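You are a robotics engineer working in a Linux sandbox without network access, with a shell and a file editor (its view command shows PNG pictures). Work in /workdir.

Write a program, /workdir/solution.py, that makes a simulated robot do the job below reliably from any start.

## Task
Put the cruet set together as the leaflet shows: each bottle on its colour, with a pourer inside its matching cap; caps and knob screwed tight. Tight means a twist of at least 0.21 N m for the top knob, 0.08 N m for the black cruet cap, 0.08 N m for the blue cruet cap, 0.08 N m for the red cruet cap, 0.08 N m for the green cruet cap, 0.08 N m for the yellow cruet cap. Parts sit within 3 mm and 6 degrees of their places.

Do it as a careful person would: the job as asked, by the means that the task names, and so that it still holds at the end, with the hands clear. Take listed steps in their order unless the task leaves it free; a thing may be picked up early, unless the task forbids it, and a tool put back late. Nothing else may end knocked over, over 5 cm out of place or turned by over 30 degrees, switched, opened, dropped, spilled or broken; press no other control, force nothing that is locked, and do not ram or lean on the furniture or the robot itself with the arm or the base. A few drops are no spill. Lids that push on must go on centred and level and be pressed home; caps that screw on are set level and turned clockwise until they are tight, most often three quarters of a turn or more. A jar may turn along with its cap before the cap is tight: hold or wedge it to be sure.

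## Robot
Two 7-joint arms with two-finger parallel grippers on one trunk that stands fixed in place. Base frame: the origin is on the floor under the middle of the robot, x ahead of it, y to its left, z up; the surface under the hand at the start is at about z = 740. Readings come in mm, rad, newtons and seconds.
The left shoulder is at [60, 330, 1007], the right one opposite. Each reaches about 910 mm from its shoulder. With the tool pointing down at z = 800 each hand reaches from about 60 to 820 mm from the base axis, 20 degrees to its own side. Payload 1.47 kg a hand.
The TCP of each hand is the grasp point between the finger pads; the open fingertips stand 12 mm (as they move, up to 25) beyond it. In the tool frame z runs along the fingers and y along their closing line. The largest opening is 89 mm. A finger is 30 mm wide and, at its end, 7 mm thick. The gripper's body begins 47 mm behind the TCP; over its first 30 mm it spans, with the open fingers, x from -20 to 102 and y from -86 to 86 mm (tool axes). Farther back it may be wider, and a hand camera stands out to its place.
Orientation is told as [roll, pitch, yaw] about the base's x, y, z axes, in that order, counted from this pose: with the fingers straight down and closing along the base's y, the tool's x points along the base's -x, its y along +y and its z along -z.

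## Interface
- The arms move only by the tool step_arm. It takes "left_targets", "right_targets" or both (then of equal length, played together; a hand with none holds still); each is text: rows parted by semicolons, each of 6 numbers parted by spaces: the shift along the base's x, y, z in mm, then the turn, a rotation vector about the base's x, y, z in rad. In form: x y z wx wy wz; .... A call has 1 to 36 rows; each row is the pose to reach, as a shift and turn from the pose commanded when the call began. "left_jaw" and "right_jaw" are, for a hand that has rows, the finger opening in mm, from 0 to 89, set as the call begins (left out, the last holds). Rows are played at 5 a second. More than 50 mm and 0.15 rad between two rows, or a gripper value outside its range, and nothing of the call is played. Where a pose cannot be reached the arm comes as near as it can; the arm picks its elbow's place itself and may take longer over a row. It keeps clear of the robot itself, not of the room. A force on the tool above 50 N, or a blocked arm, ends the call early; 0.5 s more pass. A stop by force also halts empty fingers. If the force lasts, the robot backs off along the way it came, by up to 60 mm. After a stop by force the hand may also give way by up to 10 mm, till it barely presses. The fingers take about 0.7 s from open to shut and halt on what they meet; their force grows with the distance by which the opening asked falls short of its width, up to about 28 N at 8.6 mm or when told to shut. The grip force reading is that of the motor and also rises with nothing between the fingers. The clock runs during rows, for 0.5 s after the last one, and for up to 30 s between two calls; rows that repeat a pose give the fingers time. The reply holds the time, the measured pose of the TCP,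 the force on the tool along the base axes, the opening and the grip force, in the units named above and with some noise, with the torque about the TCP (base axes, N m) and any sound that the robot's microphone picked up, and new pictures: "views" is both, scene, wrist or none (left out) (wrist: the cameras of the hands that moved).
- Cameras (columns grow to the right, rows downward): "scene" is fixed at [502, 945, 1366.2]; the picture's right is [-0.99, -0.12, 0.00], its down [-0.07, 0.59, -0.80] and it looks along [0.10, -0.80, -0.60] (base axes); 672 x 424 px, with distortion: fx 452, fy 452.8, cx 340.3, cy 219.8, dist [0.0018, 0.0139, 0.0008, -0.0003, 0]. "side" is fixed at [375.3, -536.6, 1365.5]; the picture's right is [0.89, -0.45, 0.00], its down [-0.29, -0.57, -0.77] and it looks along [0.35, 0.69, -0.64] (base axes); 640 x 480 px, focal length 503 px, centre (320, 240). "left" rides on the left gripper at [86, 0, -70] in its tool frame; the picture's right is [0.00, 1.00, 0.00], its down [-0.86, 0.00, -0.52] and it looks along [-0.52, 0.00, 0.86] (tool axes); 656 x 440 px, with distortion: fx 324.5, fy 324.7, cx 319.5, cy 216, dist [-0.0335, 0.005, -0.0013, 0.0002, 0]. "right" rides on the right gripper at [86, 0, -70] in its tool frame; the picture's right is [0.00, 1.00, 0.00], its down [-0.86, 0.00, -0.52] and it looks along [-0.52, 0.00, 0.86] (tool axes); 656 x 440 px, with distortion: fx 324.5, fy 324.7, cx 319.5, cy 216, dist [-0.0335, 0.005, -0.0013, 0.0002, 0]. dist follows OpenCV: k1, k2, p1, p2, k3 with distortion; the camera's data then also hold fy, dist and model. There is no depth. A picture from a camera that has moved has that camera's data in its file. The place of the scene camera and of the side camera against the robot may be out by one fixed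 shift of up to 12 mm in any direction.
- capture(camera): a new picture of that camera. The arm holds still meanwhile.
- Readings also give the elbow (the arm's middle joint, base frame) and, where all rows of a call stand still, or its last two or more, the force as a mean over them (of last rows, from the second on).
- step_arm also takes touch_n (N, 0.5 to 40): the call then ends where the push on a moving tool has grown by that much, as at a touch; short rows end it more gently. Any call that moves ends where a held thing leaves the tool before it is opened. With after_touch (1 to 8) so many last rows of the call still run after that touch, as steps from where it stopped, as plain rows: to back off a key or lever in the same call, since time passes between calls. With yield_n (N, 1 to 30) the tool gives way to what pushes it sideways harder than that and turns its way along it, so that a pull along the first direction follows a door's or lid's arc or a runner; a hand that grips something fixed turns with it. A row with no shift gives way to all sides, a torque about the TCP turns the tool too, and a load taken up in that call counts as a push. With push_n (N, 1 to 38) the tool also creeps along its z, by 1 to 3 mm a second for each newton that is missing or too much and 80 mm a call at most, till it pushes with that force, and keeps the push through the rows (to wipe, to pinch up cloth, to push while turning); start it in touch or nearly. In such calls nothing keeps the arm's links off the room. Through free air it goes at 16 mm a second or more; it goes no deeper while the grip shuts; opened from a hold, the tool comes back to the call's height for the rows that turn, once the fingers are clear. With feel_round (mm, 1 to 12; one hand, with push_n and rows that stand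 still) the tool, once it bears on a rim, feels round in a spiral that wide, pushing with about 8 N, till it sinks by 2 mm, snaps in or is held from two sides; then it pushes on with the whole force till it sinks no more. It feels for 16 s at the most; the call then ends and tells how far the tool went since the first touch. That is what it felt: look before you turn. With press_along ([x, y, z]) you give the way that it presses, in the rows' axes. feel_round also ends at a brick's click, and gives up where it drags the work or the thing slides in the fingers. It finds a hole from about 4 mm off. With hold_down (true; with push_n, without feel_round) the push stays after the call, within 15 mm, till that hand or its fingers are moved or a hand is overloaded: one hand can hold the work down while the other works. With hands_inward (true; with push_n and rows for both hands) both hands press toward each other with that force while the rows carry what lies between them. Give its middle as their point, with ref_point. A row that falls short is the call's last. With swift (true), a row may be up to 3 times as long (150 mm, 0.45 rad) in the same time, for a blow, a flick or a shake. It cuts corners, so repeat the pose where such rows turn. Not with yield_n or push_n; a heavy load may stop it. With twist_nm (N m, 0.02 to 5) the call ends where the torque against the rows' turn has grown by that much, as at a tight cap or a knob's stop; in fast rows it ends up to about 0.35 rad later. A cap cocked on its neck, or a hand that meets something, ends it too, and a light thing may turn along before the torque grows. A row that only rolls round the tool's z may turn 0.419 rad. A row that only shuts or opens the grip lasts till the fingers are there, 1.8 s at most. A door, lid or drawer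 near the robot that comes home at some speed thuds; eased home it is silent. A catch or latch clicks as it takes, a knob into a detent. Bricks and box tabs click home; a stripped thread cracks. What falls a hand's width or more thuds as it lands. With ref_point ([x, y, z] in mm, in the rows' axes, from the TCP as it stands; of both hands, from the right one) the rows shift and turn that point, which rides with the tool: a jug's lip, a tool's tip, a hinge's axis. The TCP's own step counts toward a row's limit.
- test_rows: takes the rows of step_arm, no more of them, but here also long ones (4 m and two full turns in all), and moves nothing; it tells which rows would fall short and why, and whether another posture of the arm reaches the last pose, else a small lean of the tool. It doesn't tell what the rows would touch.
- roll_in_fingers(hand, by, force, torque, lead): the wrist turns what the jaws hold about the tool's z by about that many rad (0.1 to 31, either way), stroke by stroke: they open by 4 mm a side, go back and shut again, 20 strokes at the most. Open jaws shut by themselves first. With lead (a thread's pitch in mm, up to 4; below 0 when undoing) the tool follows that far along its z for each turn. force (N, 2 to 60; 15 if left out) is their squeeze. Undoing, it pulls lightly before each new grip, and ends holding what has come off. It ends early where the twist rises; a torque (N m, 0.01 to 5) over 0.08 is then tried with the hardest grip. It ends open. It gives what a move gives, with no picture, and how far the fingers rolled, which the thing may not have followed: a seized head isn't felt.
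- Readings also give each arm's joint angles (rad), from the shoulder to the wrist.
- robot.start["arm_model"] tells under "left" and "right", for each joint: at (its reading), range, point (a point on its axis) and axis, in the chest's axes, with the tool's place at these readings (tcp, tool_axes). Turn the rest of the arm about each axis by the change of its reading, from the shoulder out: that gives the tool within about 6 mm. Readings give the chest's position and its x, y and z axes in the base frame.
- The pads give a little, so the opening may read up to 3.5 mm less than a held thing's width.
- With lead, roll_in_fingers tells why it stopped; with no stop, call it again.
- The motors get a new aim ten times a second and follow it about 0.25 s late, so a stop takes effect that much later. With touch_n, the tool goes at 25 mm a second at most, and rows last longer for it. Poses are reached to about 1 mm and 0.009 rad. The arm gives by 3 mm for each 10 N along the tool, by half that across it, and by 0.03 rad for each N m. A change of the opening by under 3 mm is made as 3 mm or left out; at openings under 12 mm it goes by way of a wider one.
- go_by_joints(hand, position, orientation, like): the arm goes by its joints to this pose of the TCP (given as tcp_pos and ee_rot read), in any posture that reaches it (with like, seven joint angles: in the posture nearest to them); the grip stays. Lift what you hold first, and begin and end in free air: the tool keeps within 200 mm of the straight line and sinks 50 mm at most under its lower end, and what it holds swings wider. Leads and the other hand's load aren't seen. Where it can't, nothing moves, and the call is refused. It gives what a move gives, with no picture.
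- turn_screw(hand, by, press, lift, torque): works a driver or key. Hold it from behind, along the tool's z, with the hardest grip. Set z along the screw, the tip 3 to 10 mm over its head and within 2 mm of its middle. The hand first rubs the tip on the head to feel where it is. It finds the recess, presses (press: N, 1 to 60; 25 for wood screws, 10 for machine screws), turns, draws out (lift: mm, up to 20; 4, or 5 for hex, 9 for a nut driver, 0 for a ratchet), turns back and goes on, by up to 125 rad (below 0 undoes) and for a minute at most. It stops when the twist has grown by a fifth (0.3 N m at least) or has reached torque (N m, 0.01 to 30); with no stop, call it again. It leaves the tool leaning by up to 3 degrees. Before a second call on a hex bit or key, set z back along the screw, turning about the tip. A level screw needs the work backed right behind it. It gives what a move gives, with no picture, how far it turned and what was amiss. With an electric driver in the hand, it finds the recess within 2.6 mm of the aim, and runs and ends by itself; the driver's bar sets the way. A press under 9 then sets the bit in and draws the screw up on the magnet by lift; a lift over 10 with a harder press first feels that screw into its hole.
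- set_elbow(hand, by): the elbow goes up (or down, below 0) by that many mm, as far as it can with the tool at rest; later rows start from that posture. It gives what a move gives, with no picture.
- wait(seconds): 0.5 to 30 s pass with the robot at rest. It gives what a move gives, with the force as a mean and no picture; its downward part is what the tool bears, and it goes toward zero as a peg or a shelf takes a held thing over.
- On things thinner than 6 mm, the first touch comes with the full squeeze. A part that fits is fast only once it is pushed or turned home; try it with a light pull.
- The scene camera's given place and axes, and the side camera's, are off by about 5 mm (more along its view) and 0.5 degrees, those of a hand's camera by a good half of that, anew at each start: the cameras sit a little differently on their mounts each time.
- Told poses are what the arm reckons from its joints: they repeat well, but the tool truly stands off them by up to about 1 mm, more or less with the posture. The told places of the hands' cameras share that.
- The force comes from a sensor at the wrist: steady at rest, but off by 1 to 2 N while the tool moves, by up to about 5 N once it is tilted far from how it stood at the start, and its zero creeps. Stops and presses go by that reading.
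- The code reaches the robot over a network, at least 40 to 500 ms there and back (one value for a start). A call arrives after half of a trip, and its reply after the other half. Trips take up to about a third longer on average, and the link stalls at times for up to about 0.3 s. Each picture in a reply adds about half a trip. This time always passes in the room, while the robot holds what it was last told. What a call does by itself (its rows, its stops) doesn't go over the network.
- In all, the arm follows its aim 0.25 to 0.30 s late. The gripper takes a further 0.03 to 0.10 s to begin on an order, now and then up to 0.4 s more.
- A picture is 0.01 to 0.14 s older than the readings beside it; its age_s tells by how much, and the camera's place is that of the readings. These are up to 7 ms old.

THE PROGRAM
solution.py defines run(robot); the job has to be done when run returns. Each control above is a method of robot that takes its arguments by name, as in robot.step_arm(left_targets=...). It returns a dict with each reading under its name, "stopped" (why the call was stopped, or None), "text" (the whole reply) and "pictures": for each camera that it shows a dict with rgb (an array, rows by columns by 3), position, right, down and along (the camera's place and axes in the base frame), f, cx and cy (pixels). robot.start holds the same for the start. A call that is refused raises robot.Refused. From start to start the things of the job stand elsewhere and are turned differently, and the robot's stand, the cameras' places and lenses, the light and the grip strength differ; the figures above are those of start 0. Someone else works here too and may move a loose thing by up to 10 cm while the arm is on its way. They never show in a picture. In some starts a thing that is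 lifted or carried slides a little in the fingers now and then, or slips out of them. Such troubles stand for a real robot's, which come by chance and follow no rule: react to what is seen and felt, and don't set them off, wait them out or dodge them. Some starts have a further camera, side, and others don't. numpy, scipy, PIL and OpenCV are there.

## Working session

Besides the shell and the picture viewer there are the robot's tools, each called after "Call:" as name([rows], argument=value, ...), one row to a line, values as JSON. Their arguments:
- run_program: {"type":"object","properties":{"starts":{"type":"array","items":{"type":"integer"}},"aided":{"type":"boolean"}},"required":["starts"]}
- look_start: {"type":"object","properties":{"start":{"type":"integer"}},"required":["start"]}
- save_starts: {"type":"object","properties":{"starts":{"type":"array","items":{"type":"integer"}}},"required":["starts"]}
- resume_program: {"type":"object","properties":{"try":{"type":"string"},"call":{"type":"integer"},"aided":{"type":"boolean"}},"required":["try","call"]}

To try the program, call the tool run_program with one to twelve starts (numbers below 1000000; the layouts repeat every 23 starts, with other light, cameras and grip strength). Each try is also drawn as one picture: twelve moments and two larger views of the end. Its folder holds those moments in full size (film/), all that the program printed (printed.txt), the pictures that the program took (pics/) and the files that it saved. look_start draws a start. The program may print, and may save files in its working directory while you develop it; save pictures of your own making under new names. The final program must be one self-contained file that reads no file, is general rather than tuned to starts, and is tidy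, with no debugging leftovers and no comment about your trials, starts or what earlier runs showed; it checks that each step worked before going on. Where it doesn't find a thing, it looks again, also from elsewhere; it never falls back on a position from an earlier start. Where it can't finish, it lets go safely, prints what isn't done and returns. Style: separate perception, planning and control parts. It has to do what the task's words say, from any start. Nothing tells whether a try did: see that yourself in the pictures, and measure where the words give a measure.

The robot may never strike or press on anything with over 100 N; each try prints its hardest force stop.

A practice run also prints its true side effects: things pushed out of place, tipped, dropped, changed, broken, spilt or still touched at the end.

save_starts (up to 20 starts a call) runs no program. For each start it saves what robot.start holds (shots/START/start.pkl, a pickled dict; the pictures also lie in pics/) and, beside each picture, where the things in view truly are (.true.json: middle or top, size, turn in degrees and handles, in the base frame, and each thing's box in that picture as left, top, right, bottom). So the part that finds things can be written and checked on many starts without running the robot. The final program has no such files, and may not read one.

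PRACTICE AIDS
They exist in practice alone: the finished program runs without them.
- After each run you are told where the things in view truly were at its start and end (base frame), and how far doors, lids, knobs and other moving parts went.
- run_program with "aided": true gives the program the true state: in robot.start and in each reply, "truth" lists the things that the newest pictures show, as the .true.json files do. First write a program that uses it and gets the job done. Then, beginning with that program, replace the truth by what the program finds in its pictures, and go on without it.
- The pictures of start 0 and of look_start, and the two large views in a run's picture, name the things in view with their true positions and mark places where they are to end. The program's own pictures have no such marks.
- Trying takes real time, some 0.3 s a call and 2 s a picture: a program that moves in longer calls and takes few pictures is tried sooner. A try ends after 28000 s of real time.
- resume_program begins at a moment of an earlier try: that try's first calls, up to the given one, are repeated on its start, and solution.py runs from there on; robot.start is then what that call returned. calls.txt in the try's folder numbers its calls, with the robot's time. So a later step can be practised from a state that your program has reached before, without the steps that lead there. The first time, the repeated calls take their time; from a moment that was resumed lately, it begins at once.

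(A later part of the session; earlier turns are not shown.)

```bash
cd /workdir; dev/sm.py '036*' | sed -E 's/ \|[0-9]+ T\w+C A[-0-9.]+( A[-0-9.]+)?//g'
```

```text
036_start1000 S19/19 |81 guard h G0.1 |130 knob h P6.30 |166 Tknob B0.38 P0.80 G0.2 |239 blueB h P0.80 |396 blackB R !!409 black bottle slipped S11/11 |438 blackB P-4.00 I(1 t91 0.74) L h P0.90 |744 redC e B0.14 B0.13 B0.14 B0.14 B0.13 !!1132 The cruet set is assembled. END 1132 2338 cpu 142

036_start1001 S19/19 |83 guard h G1.1 |132 knob h P5.70 |168 Tknob B0.31 G1.0 |650 redC I(32 t90 0.79) L h P3.40 |703 greenC e R |761 yellowC I(33 t90 0.79) R I(2 t179 0.70) L I(6 t90 0.81) R |855 blackC R H-6 B0.01 B0.02 B0.01 B0.02 B0.14 B0.13 B0.14 B0.13 B0.13 !!1109 The cruet set is assembled. END 1109 2670 cpu 141

036_start1002 S19/19 |58 short I(36 t90 0.71) R |103 guard h G1.2 |127 long I(67 t90 0.81) L !!141 long sleeve slipped S17/17 |169 long I(66 t90 0.84) L e |223 knob h P7.20 |254 Tknob B0.32 G1.2 |323 blueB !!335 blue bottle slipped S14/15 |363 blueB P-4.00 I(1 t90 0.71) L |525 blackB !!525 black bottle was not found S11/11 |553 blackB P-4.00 e !!574 black bottle slipped S11/11 |601 blackB P-4.00 I(0 t90 0.73) L |778 P R !!808 pourer slipped S7/7 |835 P P-4.00 R |892 P I(2 t72 0.39) L |1091 yellowC I(1 t90 0.76) R I(1 t89 0.81) R B0.13 B0.13 B0.14 B0.14 B0.14 !!1399 The cruet set is assembled. END 1399 3184 cpu 276

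036_start1003 S19/19 |81 guard e h G0.9 |106 long I(0 t90 0.80) L |150 knob h P5.70 |186 Tknob B0.32 G0.9 |346 yellowB e |417 P e |522 P I(1 t73 0.44) L I(0 t73 0.46) R |626 redC I(33 t90 0.76) L |730 yellowC R h |789 blackC I(33 t90 0.56) R I(1 t179 0.65) L I(8 t89 0.69) R B0.14 B0.14 B0.14 B0.14 B0.13 !!1053 The cruet set is assembled. END 1053 2366 cpu 142

036_start1004 S19/19 |81 guard e h G-0.2 |132 knob h H-4 P5.50 |170 Tknob B0.31 G-0.3 |334 yellowB H-6 |458 P L !!471 pourer slipped S8/8 |498 P P-4.00 |580 P I(1 t73 0.44) L B0.14 B0.14 B0.14 B0.13 B0.13 !!1048 The cruet set is assembled. END 1048 2070 cpu 133

036_start1005 S19/19 |81 guard h G1.8 G-0.0 |139 knob h h h P7.30 |178 Tknob B0.42 G-0.2 B0.13 B0.13 B0.14 B0.13 B0.13 !!1023 The cruet set is assembled. END 1023 2356 cpu 99

036_start1006 S19/19 |81 guard h G4.4 G0.3 |140 knob h P5.60 |176 Tknob B0.31 G0.2 |579 P I(0 t74 0.46) R I(0 t73 0.41) R e B0.13 B0.13 B0.13 B0.13 B0.13 !!1103 The cruet set is assembled. END 1103 2532 cpu 121

036_start1012 S19/19 |58 short h C(-0.0 0.4 -0.0 0.30) |84 guard h G-0.7 |134 knob h P5.80 |170 Tknob B0.38 G-0.8 |376 blackB e L |554 P I(24 t108 0.36) R I(23 t109 0.40) R I(1 t73 0.44) R |843 blackC I(33 t91 0.61) L B0.13 B0.13 B0.13 B0.13 B0.13 !!1065 The cruet set is assembled. END 1065 2335 cpu 132

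036_start1014 S19/19 |81 guard e h G-0.8 |131 knob h P6.80 |167 Tknob B0.32 G-0.8 |515 P I(0 t73 0.49) L |558 P I(0 t108 0.47) R I(1 t108 0.46) L I(0 t73 0.46) R |839 blackC I(33 t91 0.55) L B0.13 B0.13 B0.14 B0.14 B0.13 !!1067 The cruet set is assembled. END 1067 2273 cpu 147

036_start1016 S19/19 |58 short I(0 t90 0.73) e L |103 guard h G-1.1 |154 knob h P7.30 |185 Tknob B0.34 G-1.2 |430 P e |668 redC I(34 t90 0.78) L |730 greenC R h N(-0.9 0.2 0.41) |846 blackC I(0 t91 0.56) L B0.13 B0.13 B0.15 B0.13 B0.13 !!1075 The cruet set is assembled. END 1075 2302 cpu 131
```

```bash
cd /workdir && ls src dev && cat dev/final.py && python3 dev/final.py && wc -l solution.py && python3 dev/final.py tmp/final.py; python3 dev/unused.py; python3 -m pyflakes solution.py 2>&1 | head
```

```text
dev:
base.py
base2.py
c1.py
crops.py
e1.py
e10.py
e2.py
e3.py
e4.py
e5.py
e6.py
e7.py
e8.py
e9.py
ed.py
faults.py
final.py
geo.py
lg.py
lib.py
mk.sh
mont.py
pk.py
pp.py
res.sh
sh.py
sm.py
t1.py
t10.py
t11.py
t12.py
t13.py
t14.py
t15.py
t16.py
t17.py
t18.py
t19.py
t2.py
t20.py
t21.py
t22.py
t23.py
t24.py
t3.py
t4.py
t5.py
t6.py
t7.py
t8.py
t9.py
tail.py
unused.py
x1.py
x2.py
x3.py

src:
00_head.py
10_catalogue.py
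20_views.py
25_mount.py
30_finding.py
35_close.py
40_planning.py
45_plan2.py
50_arm.py
55_skills.py
60_job.py
"""Builds the clean solution (to the path given, default solution.py)."""
import glob,re,sys,py_compile
s=''.join(open(f).read() for f in sorted(glob.glob('/workdir/src/*.py')))
s=''.join(l for l in s.splitlines(True) if not re.match(r'\s*(LOG|SAVE|DEBUG)\(',l)).replace('RESTORE(self)','0')
out=sys.argv[1] if len(sys.argv)>1 else '/workdir/solution.py'
open(out,'w').write(s.rstrip()+'\n'); py_compile.compile(out,doraise=True)
print(len(s.splitlines()),'lines', re.findall(r'.*\b(?:LOG|SAVE|DEBUG|near\(|brief|truth).*',s))
2323 lines []
2323 solution.py
2323 lines []
unused ['_']
speckle {'view'}
guards {'kinds'}
Counter({110: 80, 120: 12})
[]
['__init__', '__init__', '__init__', '__init__', 'guards', 'upright_bottles', 'painted_parts', '__init__', 'elbow', '__init__', 'read', '__init__']
python3.13: No module named pyflakes
```

```bash
cd /workdir && sed -n 1,620p solution.py
```

```text
"""Assembles the cruet set in the order of its leaflet.

The left hand fits every part. The right hand brings far parts within its reach and holds the
work while the knob and the caps are tightened. All things are found with the hand cameras.

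Parts of this file: geometry, catalogue, perception, planning, control, the job.
Lengths are in mm, angles in rad, forces in N and torques in N m; places are in the base frame.
"""
from collections import Counter
from contextlib import suppress
from copy import copy
from dataclasses import dataclass, field, replace
from functools import cached_property, lru_cache
from itertools import cycle, islice, product

import cv2
import numpy as np
from scipy import ndimage
from scipy.spatial.transform import Rotation


class Setback(Exception):
    """A step did not work out."""


class OutOfReach(Setback):
    """An arm did not get to a pose because of its own limits."""


# --------------------------------------------------------------------------------------------
# Geometry
# --------------------------------------------------------------------------------------------

DEG = np.pi / 180
UP = np.array([0.0, 0.0, 1.0])
norm = np.linalg.norm


def wrap(angle, period=2 * np.pi):
    """The equivalent angle that is nearest to zero."""
    return (angle + period / 2) % period - period / 2


def unit(vector):
    return vector / (norm(vector) + 1e-12)


def across(vector, direction):
    """The part of a vector that is square to a direction."""
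    return vector - direction * (vector @ direction) / (direction @ direction)


def level(heading):
    """The horizontal unit vector with this heading."""
    return np.stack([np.cos(heading), np.sin(heading), np.zeros_like(heading)], -1)


def heading_of(vector):
    return np.arctan2(vector[1], vector[0])


def turned(rotation_vector):
    return Rotation.from_rotvec(rotation_vector).as_matrix()


def tilted(heading, tilt):
    """Axes whose z is tilted from the vertical toward a heading, with y level."""
    return turned(UP * heading) @ turned([0.0, tilt, 0.0])


def at_height(point, z):
    return np.array([point[0], point[1], z], float)


def apart(a, b):
    """Horizontal distance."""
    return np.hypot(a[0] - b[0], a[1] - b[1])


def box_distance(excess):
    """Distance from a box, negative inside, given how far a point exceeds it along each axis."""
    return norm(np.maximum(excess, 0), axis=-1) + np.minimum(excess.max(-1), 0)


def headings(period, step):
    """Headings that part a period evenly; both are given in degrees."""
    return np.arange(0, period, step) * DEG


def hand_axes(heading, lean=0.0, toward=None):
    """Tool axes: pointing down with the camera on the side of a heading, then leant toward it or toward another."""
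    return turned(lean * np.cross(level(heading if toward is None else toward), UP)) @ tilted(heading, 0) * [1, -1, -1]


class Frame:
    """Something with an origin and axes."""

    def to_base(self, points):
        return self.origin + points @ self.axes.T

    def to_own(self, points):
        return (points - self.origin) @ self.axes

    def moved(self, shift=(0, 0, 0), turn=(0, 0, 0), about=None):
        about = self.middle if about is None else about
        rotation = turned(turn)
        return replace(self, origin=about + rotation @ (self.origin - about) + shift, axes=rotation @ self.axes)

    def raised(self, by):
        return replace(self, origin=self.origin + by * UP)

    def turn_to(self, other):
        return Rotation.from_matrix(other.axes @ self.axes.T).as_rotvec()

    def carried(self, before, after):
        """Where this ends if it rides on a frame that goes from one pose to another."""
        origin = after.to_base(before.to_own(self.origin))
        return replace(self, origin=origin, axes=after.axes @ before.axes.T @ self.axes)


@dataclass(eq=False)
class Pose(Frame):
    """A pose of a tool."""
    origin: np.ndarray
    axes: np.ndarray

    @property
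    def middle(self):
        return self.origin


# --------------------------------------------------------------------------------------------
# Catalogue: the shapes of the kit and of the gripper
# --------------------------------------------------------------------------------------------

TABLE = 740.0
MAT = TABLE + 10.0
COLOURS = ("blue", "red", "green", "yellow", "black")  # anticlockwise round the stand
SLOT_RADIUS = 58.0
RING_WIDTH = 53.2
SLOT_ANGLE = 72 * DEG
SLOTS = SLOT_RADIUS * level(SLOT_ANGLE * np.arange(5))


class Shape:
    """A part made of parallel tubes; its own z runs from its foot to its top.

    tubes: (x, y, bottom, top, outer radius, inner radius)
    rims:  (x, y, z, radius) of the circles that show as edges
    rests: the tilts at which it can lie on a flat surface
    """

    def __init__(self, name, tubes, rims, middle, rests=(0,), spacing=2.5):
        self.name, self.middle = name, middle
        self.rests = np.array(rests) * DEG
        self.tubes, self.rims = np.array(tubes, float), np.array(rims, float)
        self.height = self.tubes[:, 3].max()
        self.radius = (norm(self.tubes[:, :2], axis=1) + self.tubes[:, 4]).max()
        self.rim_points, outward = self.circles(self.rims, spacing)
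        self.rim_tangents = np.cross(UP, outward)
        sections = [(x, y, z, r) for x, y, low, high, r, _ in self.tubes if high - low > 7
                    for z in np.linspace(low + 2, high - 2, int((high - low) / spacing) + 1)]
        self.sections = np.array(sections).reshape(-1, 4)
        hoops = [(x, y, z, r) for x, y, low, high, r, _ in self.tubes
                 for z in np.linspace(low, high, int((high - low) / 9) + 2)]
        self.skin = self.circles(hoops, 5.0)[0]
        self.hulls = [self.circles([(x, y, low, r), (x, y, high, r)], r / 3)[0] for x, y, low, high, r, _ in self.tubes]

    @staticmethod
    def circles(circles, spacing):
        """Points on circles, and the outward direction at each."""
        outward = [level(np.linspace(0, 2 * np.pi, max(10, int(2 * np.pi * c[3] / spacing)), endpoint=False))
                   for c in circles]
        return np.vstack([np.array(c[:3]) + c[3] * o for c, o in zip(circles, outward)]), np.vstack(outward)

    def hides(self, points, eye, swell):
        """Whether the shape, swollen by that much, lies between each point and the eye (own axes)."""
        x, y, low, high, outer, inner = self.tubes.T
        ray = (eye - points)[..., None]
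        px, py, pz = points[..., 0, None] - x, points[..., 1, None] - y, points[..., 2, None]
        dx, dy, dz = ray[..., 0, :], ray[..., 1, :], ray[..., 2, :] + 1e-9
        a, b = np.clip((low - swell - pz) / dz, 0, 1), np.clip((high + swell - pz) / dz, 0, 1)
        first, last = np.minimum(a, b), np.maximum(a, b)
        nearest = np.clip(-(px * dx + py * dy) / (dx * dx + dy * dy + 1e-9), first, last)
        off = [np.hypot(px + t * dx, py + t * dy) for t in (nearest, first, last)]
        return ((last > first) & (off[0] < outer + swell) & (np.maximum(off[1], off[2]) > inner - swell)).any(-1)

    def outline(self, eyes):
        """Edge points, their tangents and whether they show, for each of several eyes (own axes)."""
        eyes = eyes[:, None]
        toward = (eyes - self.sections[:, :3]) * [1, 1, 0]
        bearing = np.arctan2(toward[..., 1], toward[..., 0])
        spread = np.arccos(np.minimum(1, self.sections[:, 3] / (norm(toward, axis=-1) + 1e-9)))
        sides = [self.sections[:, :3] + self.sections[:, 3:] * level(bearing + s * spread) for s in (-1, 1)]
        points = np.concatenate([np.broadcast_to(self.rim_points, (len(eyes),) + self.rim_points.shape), *sides], 1)
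        tangents = np.vstack([self.rim_tangents, np.tile(UP, (2 * len(self.sections), 1))])
        shows = ~self.hides(points, eyes, -0.7)
        shows[:, len(self.rim_points):] &= np.tile(spread > 0.5, 2)
        return points, tangents, shows

    def distance(self, points):
        """How far each point (own axes) is from the shape, negative inside."""
        x, y, low, high, outer, inner = self.tubes.T
        off, z = np.hypot(points[..., :1] - x, points[..., 1:2] - y), points[..., 2:]
        aside = np.maximum(off - outer, np.where(inner > 0, inner - off, -np.inf))
        return box_distance(np.stack([aside, np.maximum(low - z, z - high)], -1)).min(-1)


class Slab:
    """A flat box that lies on its own xy plane; lines: (x, y, x, y) drawn on it."""

    def __init__(self, name, size, lines=()):
        self.name, self.half, self.height, self.middle = name, np.array(size) / 2, size[2], size[2] / 2
        self.radius = norm(self.half[:2])
        x, y, _ = self.half
        sides = [(-x, -y, x, -y), (x, -y, x, y), (x, y, -x, y), (-x, y, -x, -y)]
        self.skin = self.strokes(sides, 4)[0]
        self.rim_points, self.rim_tangents = self.strokes([*sides, *lines], 9)
        self.hulls = [np.array(list(product((-x, x), (-y, y), (0, self.height))))]

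    def strokes(self, lines, spacing):
        ends = np.insert(np.array(lines, float).reshape(-1, 2, 2), 2, self.height, axis=2)
        points = [np.linspace(a, b, int(norm(b - a) / spacing), endpoint=False) for a, b in ends]
        tangents = [np.tile((b - a) / norm(b - a), (len(p), 1)) for p, (a, b) in zip(points, ends)]
        return np.vstack(points), np.vstack(tangents)

    def hides(self, points, eye, swell):
        start, ray = points - self.middle * UP, eye - points + 1e-9
        a, b = (-self.half - swell - start) / ray, (self.half + swell - start) / ray
        return np.maximum(np.minimum(a, b).max(-1), 0.01) < np.maximum(a, b).min(-1)

    def outline(self, eyes):
        points = np.broadcast_to(self.rim_points, (len(eyes),) + self.rim_points.shape)
        return points, self.rim_tangents, np.ones(points.shape[:2], bool)

    def distance(self, points):
        return box_distance(abs(points - self.middle * UP) - self.half)


class Wedge(Slab):
    """A leaning board with a solid prop behind it."""

    def __init__(self, name, size, lean, lines):
        super().__init__(name, (*size, size[0] * np.sin(2 * lean) / 2), lines)
        x, y, _ = self.half
        self.lean = lean
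        up = np.array([np.sin(lean), 0, np.cos(lean)])
        strips = [np.array(list(product((s, s + x / 12), (-y, y), [self.height]))) for s in np.arange(-12, 12) * x / 12]
        self.hulls = [np.vstack([strip, strip - np.outer((strip - strips[0][0]) @ up, up)]) for strip in strips]


def on_axis(*rows):
    return [(0, 0, *row) for row in rows]


def on_slots(*rows):
    return [(x, y, *row) for x, y, _ in SLOTS for row in rows]


def sleeve_shape(name, length):
    return Shape(name, on_axis((0, length, 8.85, 0)),
                 on_axis((0, 8.85), (length, 8.85), (0, 4.4), (length, 4.4)), length / 2, (0, 90))


STAND = Shape("stand",
              on_axis((0, 14.7, 92.3, 0), (14.7, 16, 91, 0), (16, 150, 4, 0)) + on_slots((16, 23.2, 28.1, 22.1)),
              on_axis((14.3, 91.9)) + on_slots((16.8, 28), (23, 27.8), (21.3, 22.3), (16.6, 22.3)), 16, spacing=5)
GUARD = Shape("guard", on_axis((0, 20, 11.9, 0)) + on_slots((0, 4.6, 26.6, 23.4)),
              on_axis((20, 11.7), (20, 4.3)) + on_slots((0, 26.4), (4.5, 26.5), (4.4, 23.5), (1.5, 23.6)), 4, spacing=5)
SHORT_SLEEVE = sleeve_shape("short sleeve", 36)
LONG_SLEEVE = sleeve_shape("long sleeve", 66)
SLEEVES = (SHORT_SLEEVE, LONG_SLEEVE)
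KNOB = Shape("knob", on_axis((0, 23.4, 15.9, 0), (23.4, 26, 14.3, 0)),
             on_axis((0.3, 15.7), (23, 16), (26, 14.2), (0, 4.4)), 13, (0, 90, 180))
BOTTLE = Shape("bottle", on_axis((0, 2.3, 19.5, 0), (2.3, 72, 21, 0), (72, 78, 17, 0), (78, 97, 10.9, 0)),
               on_axis((2.7, 20.9), (44.8, 21.1), (68.2, 21.2), (97, 10.9), (96.8, 7.8)), 57, (0, 90), spacing=3)
POURER = Shape("pourer", on_axis((0, 10.6, 6.9, 0), (10.6, 13, 10.5, 0), (13, 26, 5.6, 0)),
               on_axis((0, 6.7), (12.4, 10.4), (26, 5.7), (26, 2.7)), 11.8, (0, 73, 108, 180), spacing=1.8)
CAP = Shape("cap", on_axis((0, 31, 15.5, 0), (31, 33, 14.4, 0)),
            on_axis((0.6, 15.4), (32.4, 14.5), (0, 12.5)), 16.5, (0, 90, 180))
PEG = Shape("peg", on_axis((0, 20, 3.9, 0)), on_axis((0, 3.9), (20, 3.8)), 10)
HOLDER = Shape("holder", on_axis((0, 7.5, 11.3, 8)), on_axis((0, 11), (7.2, 11.3), (7.5, 8)), 4)
KEEP_OUT = Shape("keep-out zone", on_axis((0, 165, 170, 0)), on_axis((0, 170)), 0, spacing=50)
LEFT_MAT = Slab("left mat", (299, 230, 10))
RIGHT_MAT = Slab("right mat", (299, 289, 10))
FITTINGS = {LEFT_MAT: [(PEG, -104.5, y) for y in (0, 70)],
            RIGHT_MAT: [(HOLDER, x, -45.3) for x in range(-120, 121, 60)]}
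LEAFLET = Wedge("leaflet", (298, 420), 60 * DEG,
                [(-140.5, -200, -140.5, 200), (-54, -200, -54, 200), (-140, 0, -54, 0)])


@dataclass(eq=False)
class Part(Frame):
    """A shape at a pose; origin is the middle of its foot."""
    shape: Shape
    origin: np.ndarray
    axes: np.ndarray = field(default_factory=lambda: np.eye(3))
    colour: str = ""
    score: float = 0.0

    @property
    def name(self):
        return f"{self.colour} {self.shape.name}".strip()

    @property
    def kind(self):
        return self.shape, self.colour

    @property
    def axis(self):
        return self.axes[:, 2]

    @property
    def tilt(self):
        return np.arccos(np.clip(self.axes[2, 2], -1, 1))

    @property
    def heading(self):
        """That of its axis if it lies, else that of its own x."""
        return heading_of(self.axis if abs(self.axis[2]) < 0.9 else self.axes[:, 0])

    @property
    def middle(self):
        return self.along(self.shape.middle)

    @property
    def top(self):
        return self.along(self.shape.height)

    def along(self, z):
        return self.origin + z * self.axis

    def skin(self):
        return self.to_base(self.shape.skin)


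def resting(shape, place, support, heading=0.0, tilt=0.0, colour=""):
    """The part that rests on a surface with its middle over a place."""
    axes = tilted(heading, tilt)
    drop = max((shape.middle - z) * np.cos(tilt) + tube[4] * np.sin(tilt) for tube in shape.tubes for z in tube[2:4])
    return Part(shape, at_height(place, support + drop) - shape.middle * axes[:, 2], axes, colour)


def upmost(part):
    """The same part; a sleeve, which is alike at both ends, with its upper end as its top."""
    return part.moved(turn=np.pi * part.axes[:, 1]) if part.shape in SLEEVES and part.axis[2] < -0.5 else part


# The parts at their seats on the stand, in the leaflet's order.
KIT = (Part(SHORT_SLEEVE, 16 * UP), Part(GUARD, 52 * UP), Part(LONG_SLEEVE, 72 * UP), Part(KNOB, 138 * UP),
       *(Part(BOTTLE, slot + 16 * UP, colour=colour) for slot, colour in zip(SLOTS, COLOURS)),
       *(Part(POURER, slot + 102.4 * UP) for slot in SLOTS),
       *(Part(CAP, slot + 100.5 * UP, colour=colour) for slot, colour in zip(SLOTS, COLOURS)))
ON_ROD = KIT[:3]
BENEATH = dict(zip(KIT[9:], KIT[4:]))
# Heights above its seat at which a part begins to enter, is safely inside, and is let go of.
WAY_IN = {SHORT_SLEEVE: (134, 128, 48), GUARD: (98, 92, 25), LONG_SLEEVE: (78, 4, 0), KNOB: (12, 9.5, 7),
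          BOTTLE: (41, 20, 0), POURER: (10.6, 8.5, 0), CAP: (27, 10, 5.5)}
# The pitch of each thread, the torque that counts as tight and the torque aimed at.
THREADS = {KNOB: (1.25, 0.21, 0.31), CAP: (2.7, 0.08, 0.125)}


@lru_cache(maxsize=None)
def stand_with(parts):
    """The shape of the stand with these parts of the kit on it, less the edges of the guard, which may be turned."""
    tubes = [part.shape.tubes + np.pad(part.origin[[0, 1, 2, 2]], (0, 2)) for part in parts]
    rims = [part.shape.rims + np.pad(part.origin, (0, 1)) for part in parts if part.shape is not GUARD]
    return Shape("stand", np.vstack([STAND.tubes, *tubes]), np.vstack([STAND.rims, *rims]), STAND.middle, spacing=4)


def fingertip(opening):
    """How far the fingertips stand beyond the TCP."""
    return np.interp(opening, [20, 31, 42, 60, 75, 89], [25, 24.4, 23.3, 20.5, 16.8, 12])


def finger_boxes(opening):
    """The fingers and their links as boxes (x, x, y, y, z, z) in tool axes."""
    half, tip = opening / 2, fingertip(opening)
    one = [(-15, 15, half, half + 7, tip - 10, tip),
           (-15, 15, half, half + 12.5, tip - 38, tip - 10),
           (-15, 15, half + 1, half + 18, tip - 48, tip - 38),
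           (-15, 15, half + 1, half + 28, tip - 56, tip - 48),
           (-15, 15, 0, half + 40, tip - 64, tip - 56),
           (-15, 15, 0, max(half + 50, 62), tip - 95, tip - 64)]
    return np.array(one + [(a, b, -d, -c, e, f) for a, b, c, d, e, f in one])


# The rest of the hand: palm, body, plug, camera and wrist.
HAND_BOXES = np.array([(-22, 37, -50, 50, -70, -47), (-38, 38, -50, 50, -150, -70), (-56, -30, -18, 18, -118, -80),
                       (37, 106, -24, 24, -105, -62), (-42, 42, -42, 42, -290, -150)], float)

# Where the fingers take a part that stands or lies: height on its axis and width there.
STANDING_GRIP = {SHORT_SLEEVE: (30, 17.7), LONG_SLEEVE: (54, 17.7), GUARD: (17, 24), KNOB: (16, 31.9),
                 BOTTLE: (92, 22), POURER: (23, 11.2), CAP: (28, 31), STAND: (132, 8)}
LYING_GRIP = {SHORT_SLEEVE: (21, 17.7), LONG_SLEEVE: (38, 17.7), KNOB: (16, 31.9),
              BOTTLE: (55, 42), POURER: (11.8, 21), CAP: (20, 31)}


# --------------------------------------------------------------------------------------------
# Perception: pictures, and fitting shapes to their edges
# --------------------------------------------------------------------------------------------

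def sample(image, pixels):
    """The image's values at these pixels, zero outside it."""
    flat = pixels.reshape(-1, 2).astype(np.float32)
    rows = np.pad(flat, ((0, -len(flat) % 1024), (0, 0))).reshape(-1, 1024, 2)
    values = cv2.remap(image, rows, None, cv2.INTER_LINEAR) if len(flat) else np.zeros((0, 0) + image.shape[2:])
    return values.reshape((-1,) + image.shape[2:])[:len(flat)].reshape(pixels.shape[:-1] + image.shape[2:])


def grown(mask, pixels):
    return cv2.dilate(mask, cv2.getStructuringElement(cv2.MORPH_ELLIPSE, (2 * pixels + 1,) * 2))


def ramp(values, zero, one):
    return np.clip((values - zero) / (one - zero), 0, 1)


def gradients(image):
    """The colour gradient's square, times the cosine and sine of twice its angle, and alone."""
    tone = np.log(image + 0.15)
    grey = tone.mean(2, keepdims=True)
    tone = grey + 1.5 * cv2.GaussianBlur(tone - grey, (0, 0), 0.8)
    gx, gy = (cv2.Sobel(tone, -1, *order, scale=0.125) for order in ((1, 0), (0, 1)))
    xx, yy, xy = (a @ np.full(3, 1 / 3, np.float32) for a in (gx * gx, gy * gy, gx * gy))
    return xx - yy, 2 * xy, xx + yy


def grain_of(image, noise):
    """Edge direction at each pixel as cosine and sine of twice its angle, fading where it is flat."""
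    cosine, sine, square = gradients(image)
    return np.dstack([cosine, sine]) / (square + 0.015 ** 2 + 4 * noise)[..., None]


# Hue and its tolerance in degrees, and the saturations between which each paint lies.
PAINTS = {"red": (0, 16, 0.38, 2), "yellow": (51, 11, 0.45, 2), "green": (128, 38, 0.25, 2), "blue": (224, 18, 0.48, 2),
          "wood": (30, 12, 0.22, 0.82), "mat": (210, 35, 0.13, 0.5)}


def paint(colours, name, sheen=0.0):
    """How much each colour looks like a paint, from 0 to 1, if a sheen may fade it; the table's colour is (1, 1, 1)."""
    hue, saturation, value = cv2.cvtColor(colours.reshape(1, -1, 3), cv2.COLOR_RGB2HSV).reshape(colours.shape).T
    if name == "black":
        like = ramp(value, 0.6, 0.42) * ramp(saturation * value, 0.1, 0.06) * (value > 0)
    else:
        middle, tolerance, least, most = PAINTS[name]
        least *= 1 - sheen
        like = (ramp(abs(wrap(hue - middle, 360)), tolerance + 3, tolerance - 3)
                * ramp(saturation, least - 0.05, least + 0.05) * ramp(saturation, most + 0.05, most - 0.05))
    return like.T


def screened(points, eye, parts):
    """Whether any of the parts lies between each point and an eye."""
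    hidden = np.zeros(points.shape[:-1], bool)
    for part in parts:
        hidden |= part.shape.hides(part.to_own(points), part.to_own(eye), 1.0)
    return hidden


class Camera:
    """What has been learnt about a hand camera: how it sits on its mount and how it renders the table."""

    def __init__(self):
        self.shift, self.turn = np.zeros(3), np.zeros(3)  # tool axes; the turn is about the fingertips
        self.tint = np.full(3, 128.0)


class View:
    """A picture of a hand camera, with the pose of the tool that carried it."""
    PIVOT = np.array([10.0, 0.0, 15.0])

    def __init__(self, picture, tcp, tool_axes, opening, camera):
        self.picture, self.tcp, self.tool_axes, self.opening, self.camera = picture, tcp, tool_axes, opening, camera
        self.focal = np.array([picture["f"], picture.get("fy", picture["f"])])
        self.centre = np.array([picture["cx"], picture["cy"]])
        self.distortion = np.array(picture.get("dist", np.zeros(5)), float)
        self.image = cv2.GaussianBlur((picture["rgb"] / camera.tint).astype(np.float32), (0, 0), 0.8)
        self.align()

    def align(self):
        """Sets the camera's pose from the told one and the mount's correction, and masks the fingers."""
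        pivot = self.tcp + self.tool_axes @ self.PIVOT
        rotation = turned(self.tool_axes @ self.camera.turn)
        self.eye = pivot + rotation @ (self.picture["position"] - pivot) + self.tool_axes @ self.camera.shift
        self.axes = rotation @ np.array([self.picture[key] for key in ("right", "down", "along")]).T
        hidden = np.zeros(self.image.shape[:2], np.uint8)
        for box in finger_boxes(self.opening):
            if box[5] > -30:
                corners = np.array(list(product(*box.reshape(3, 2))))
                pixels = self.project(self.tcp + corners @ self.tool_axes.T)
                cv2.fillConvexPoly(hidden, cv2.convexHull(pixels.astype(np.int32)), 1)
        hidden[:1], hidden[-20:], hidden[:, :1], hidden[:, -1:] = 1, 1, 1, 1
        self.clear = 1 - grown(hidden, 4).astype(np.float32)

    def project(self, points):
        """The pixels at which points show."""
        local = (points - self.eye) @ self.axes
        depth = np.maximum(local[..., 2], 1.0)
        x, y = np.clip(local[..., 0] / depth, -2, 2), np.clip(local[..., 1] / depth, -2, 2)
        k1, k2, p1, p2, k3 = self.distortion
        rr = x * x + y * y
        radial = 1 + rr * (k1 + rr * (k2 + rr * k3))
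        bent = [x * radial + 2 * p1 * x * y + p2 * (rr + 2 * x * x),
                y * radial + p1 * (rr + 2 * y * y) + 2 * p2 * x * y]
        return np.stack(bent, -1) * self.focal + self.centre

    def sees(self, points, screens=()):
        """Whether points lie in the picture, behind neither the fingers nor any of these parts."""
        return (sample(self.clear, self.project(points)) > 0.9) & ~screened(points, self.eye, screens)

    def colours(self, points):
        return sample(self.image, self.project(points))

    def normals(self, points, tangents):
        """Pixels of edge points, the edges' unit normals in the picture, and how little they are foreshortened."""
        pixels = self.project(points)
        along = self.project(points + 0.5 * tangents) - pixels
        length = norm(along, axis=-1, keepdims=True) + 1e-9
        full = 0.5 * self.focal[0] / np.maximum((points - self.eye) @ self.axes[:, 2], 1)
        return pixels, along[..., ::-1] * [1, -1] / length, np.minimum(length[..., 0] / full, 1)

    @cached_property
    def grain(self):
        return grain_of(self.image, self.noise) * self.clear[..., None]

    @cached_property
    def noise(self):
        return np.median(gradients(self.image[:240])[2][::3, ::3])

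    def covered(self, parts, margin=0):
        """The pixels that these parts cover."""
        mask = np.zeros(self.clear.shape, np.uint8)
        for part in parts:
            for hull in part.shape.hulls:
                cv2.fillConvexPoly(mask, cv2.convexHull(np.rint(self.project(part.to_base(hull))).astype(np.int32)), 1)
        return grown(mask, margin)

    def without(self, parts, mats=()):
        """This view less what these parts cover and less the mats' edges."""
        rest = copy(self)
        rest.clear = self.clear * (1 - self.covered(parts, 3))
        cover = self.covered(mats)
        rest.grain = self.grain * (rest.clear * (1 - grown(cover, 3) * grown(1 - cover, 3)))[..., None]
        return rest

    def agreement(self, pixels, normals):
        """From 1, where the picture has an edge with this normal, to -1 where its edge runs across."""
        grain = sample(self.grain, pixels)
        nx, ny = normals[..., 0], normals[..., 1]
        return grain[..., 0] * (nx * nx - ny * ny) + grain[..., 1] * 2 * nx * ny

    def edge_offsets(self, points, tangents, span):
        """For edge points: pixels to the picture's nearest edge, its weight, and pixels per mm of shift."""
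        pixels, normals, fullness = self.normals(points, tangents)
        steps = np.arange(-span - 1, span + 1.1, 0.5)
        line = pixels[:, None] + steps[:, None] * normals[:, None]
        aside = normals[:, None, ::-1] * [1, -1]
        profile = sum(sample(self.image, line + k * aside) for k in (-1.2, 0, 1.2)) / 3
        slope = norm(profile[:, 2:] - profile[:, :-2], axis=2) / (profile.mean((1, 2))[:, None] + 0.15)
        before, here, after, steps = slope[:, :-2], slope[:, 1:-1], slope[:, 2:], steps[2:-2]
        merit = np.sqrt(here) * (here >= before) * (here > after) * np.exp(-(steps / span) ** 2)
        pick = np.arange(len(points)), merit.argmax(1)
        fine = 0.25 * (after - before)[pick] / np.maximum((2 * here - before - after)[pick], 1e-6)
        weight = (merit[pick] > 0) * fullness * here[pick] ** 2 / (here[pick] ** 2 + 0.06 ** 2)
        rate = np.stack([((self.project(points + e) - pixels) * normals).sum(1) for e in 0.1 * np.eye(3)], 1) / 0.1
        return steps[pick[1]] + np.clip(fine, -0.5, 0.5), weight, rate


def screens_for(view, place, reach, parts):
    """Those of the parts that may hide something within reach of a place."""
    ray = view.eye - place
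    near = []
    for part in parts:
        centre = part.along(part.shape.height / 2)
        share = np.clip((centre - place) @ ray / (ray @ ray), 0, 1)
        if norm(place + share * ray - centre) < reach + np.hypot(part.shape.radius, part.shape.height / 2):
            near.append(part)
    return near


def visible_edges(part, view, others=()):
    points, tangents, shows = part.shape.outline(part.to_own(view.eye)[None])
    points, tangents = part.to_base(points[0][shows[0]]), tangents[shows[0]] @ part.axes.T
    seen = view.sees(points, screens_for(view, part.middle, part.shape.radius + part.shape.height / 2, others))
    return points[seen], tangents[seen]


def edge_score(part, views, others=()):
    """How well the pictures bear out the part's edges, from about 0 to 1."""
    total = weight = 0.0
    for view in views:
        pixels, normals, fullness = view.normals(*visible_edges(part, view, others))
        total += fullness @ view.agreement(pixels, normals)
        weight += fullness.sum()
    return total / (weight + 10)


def robust_solve(rates, offsets, weights, slack, so_far, scale):
    """The step that explains edge offsets, ignoring strays; slack is how far each unknown may go in all."""
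    slack = np.maximum(slack, 1e-7)
    step = np.zeros(len(slack))
    for _ in range(4):
        w = 0.5 * weights / (1 + ((offsets - rates @ step) / scale) ** 2) ** 2
        step = np.linalg.solve((rates.T * w) @ rates + np.diag(slack ** -2.0),
                               rates.T @ (w * offsets) - so_far / slack ** 2)
    return step


def refine(part, views, slack, others=(), spans=(4, 3, 2, 2), axes=np.eye(3)):
    """Moves a part onto its edges; slack is its freedom to shift along and turn about each of the axes."""
    so_far = np.zeros(6)
    for span in spans:
        rows = []
        for view in views:
            points, tangents = visible_edges(part, view, others)
            if len(points):
                offsets, weights, rate = view.edge_offsets(points, tangents, span)
                turn_rate = np.cross(points - part.middle, rate)
                rows.append(np.column_stack([offsets, weights, rate @ axes, turn_rate @ axes]))
```

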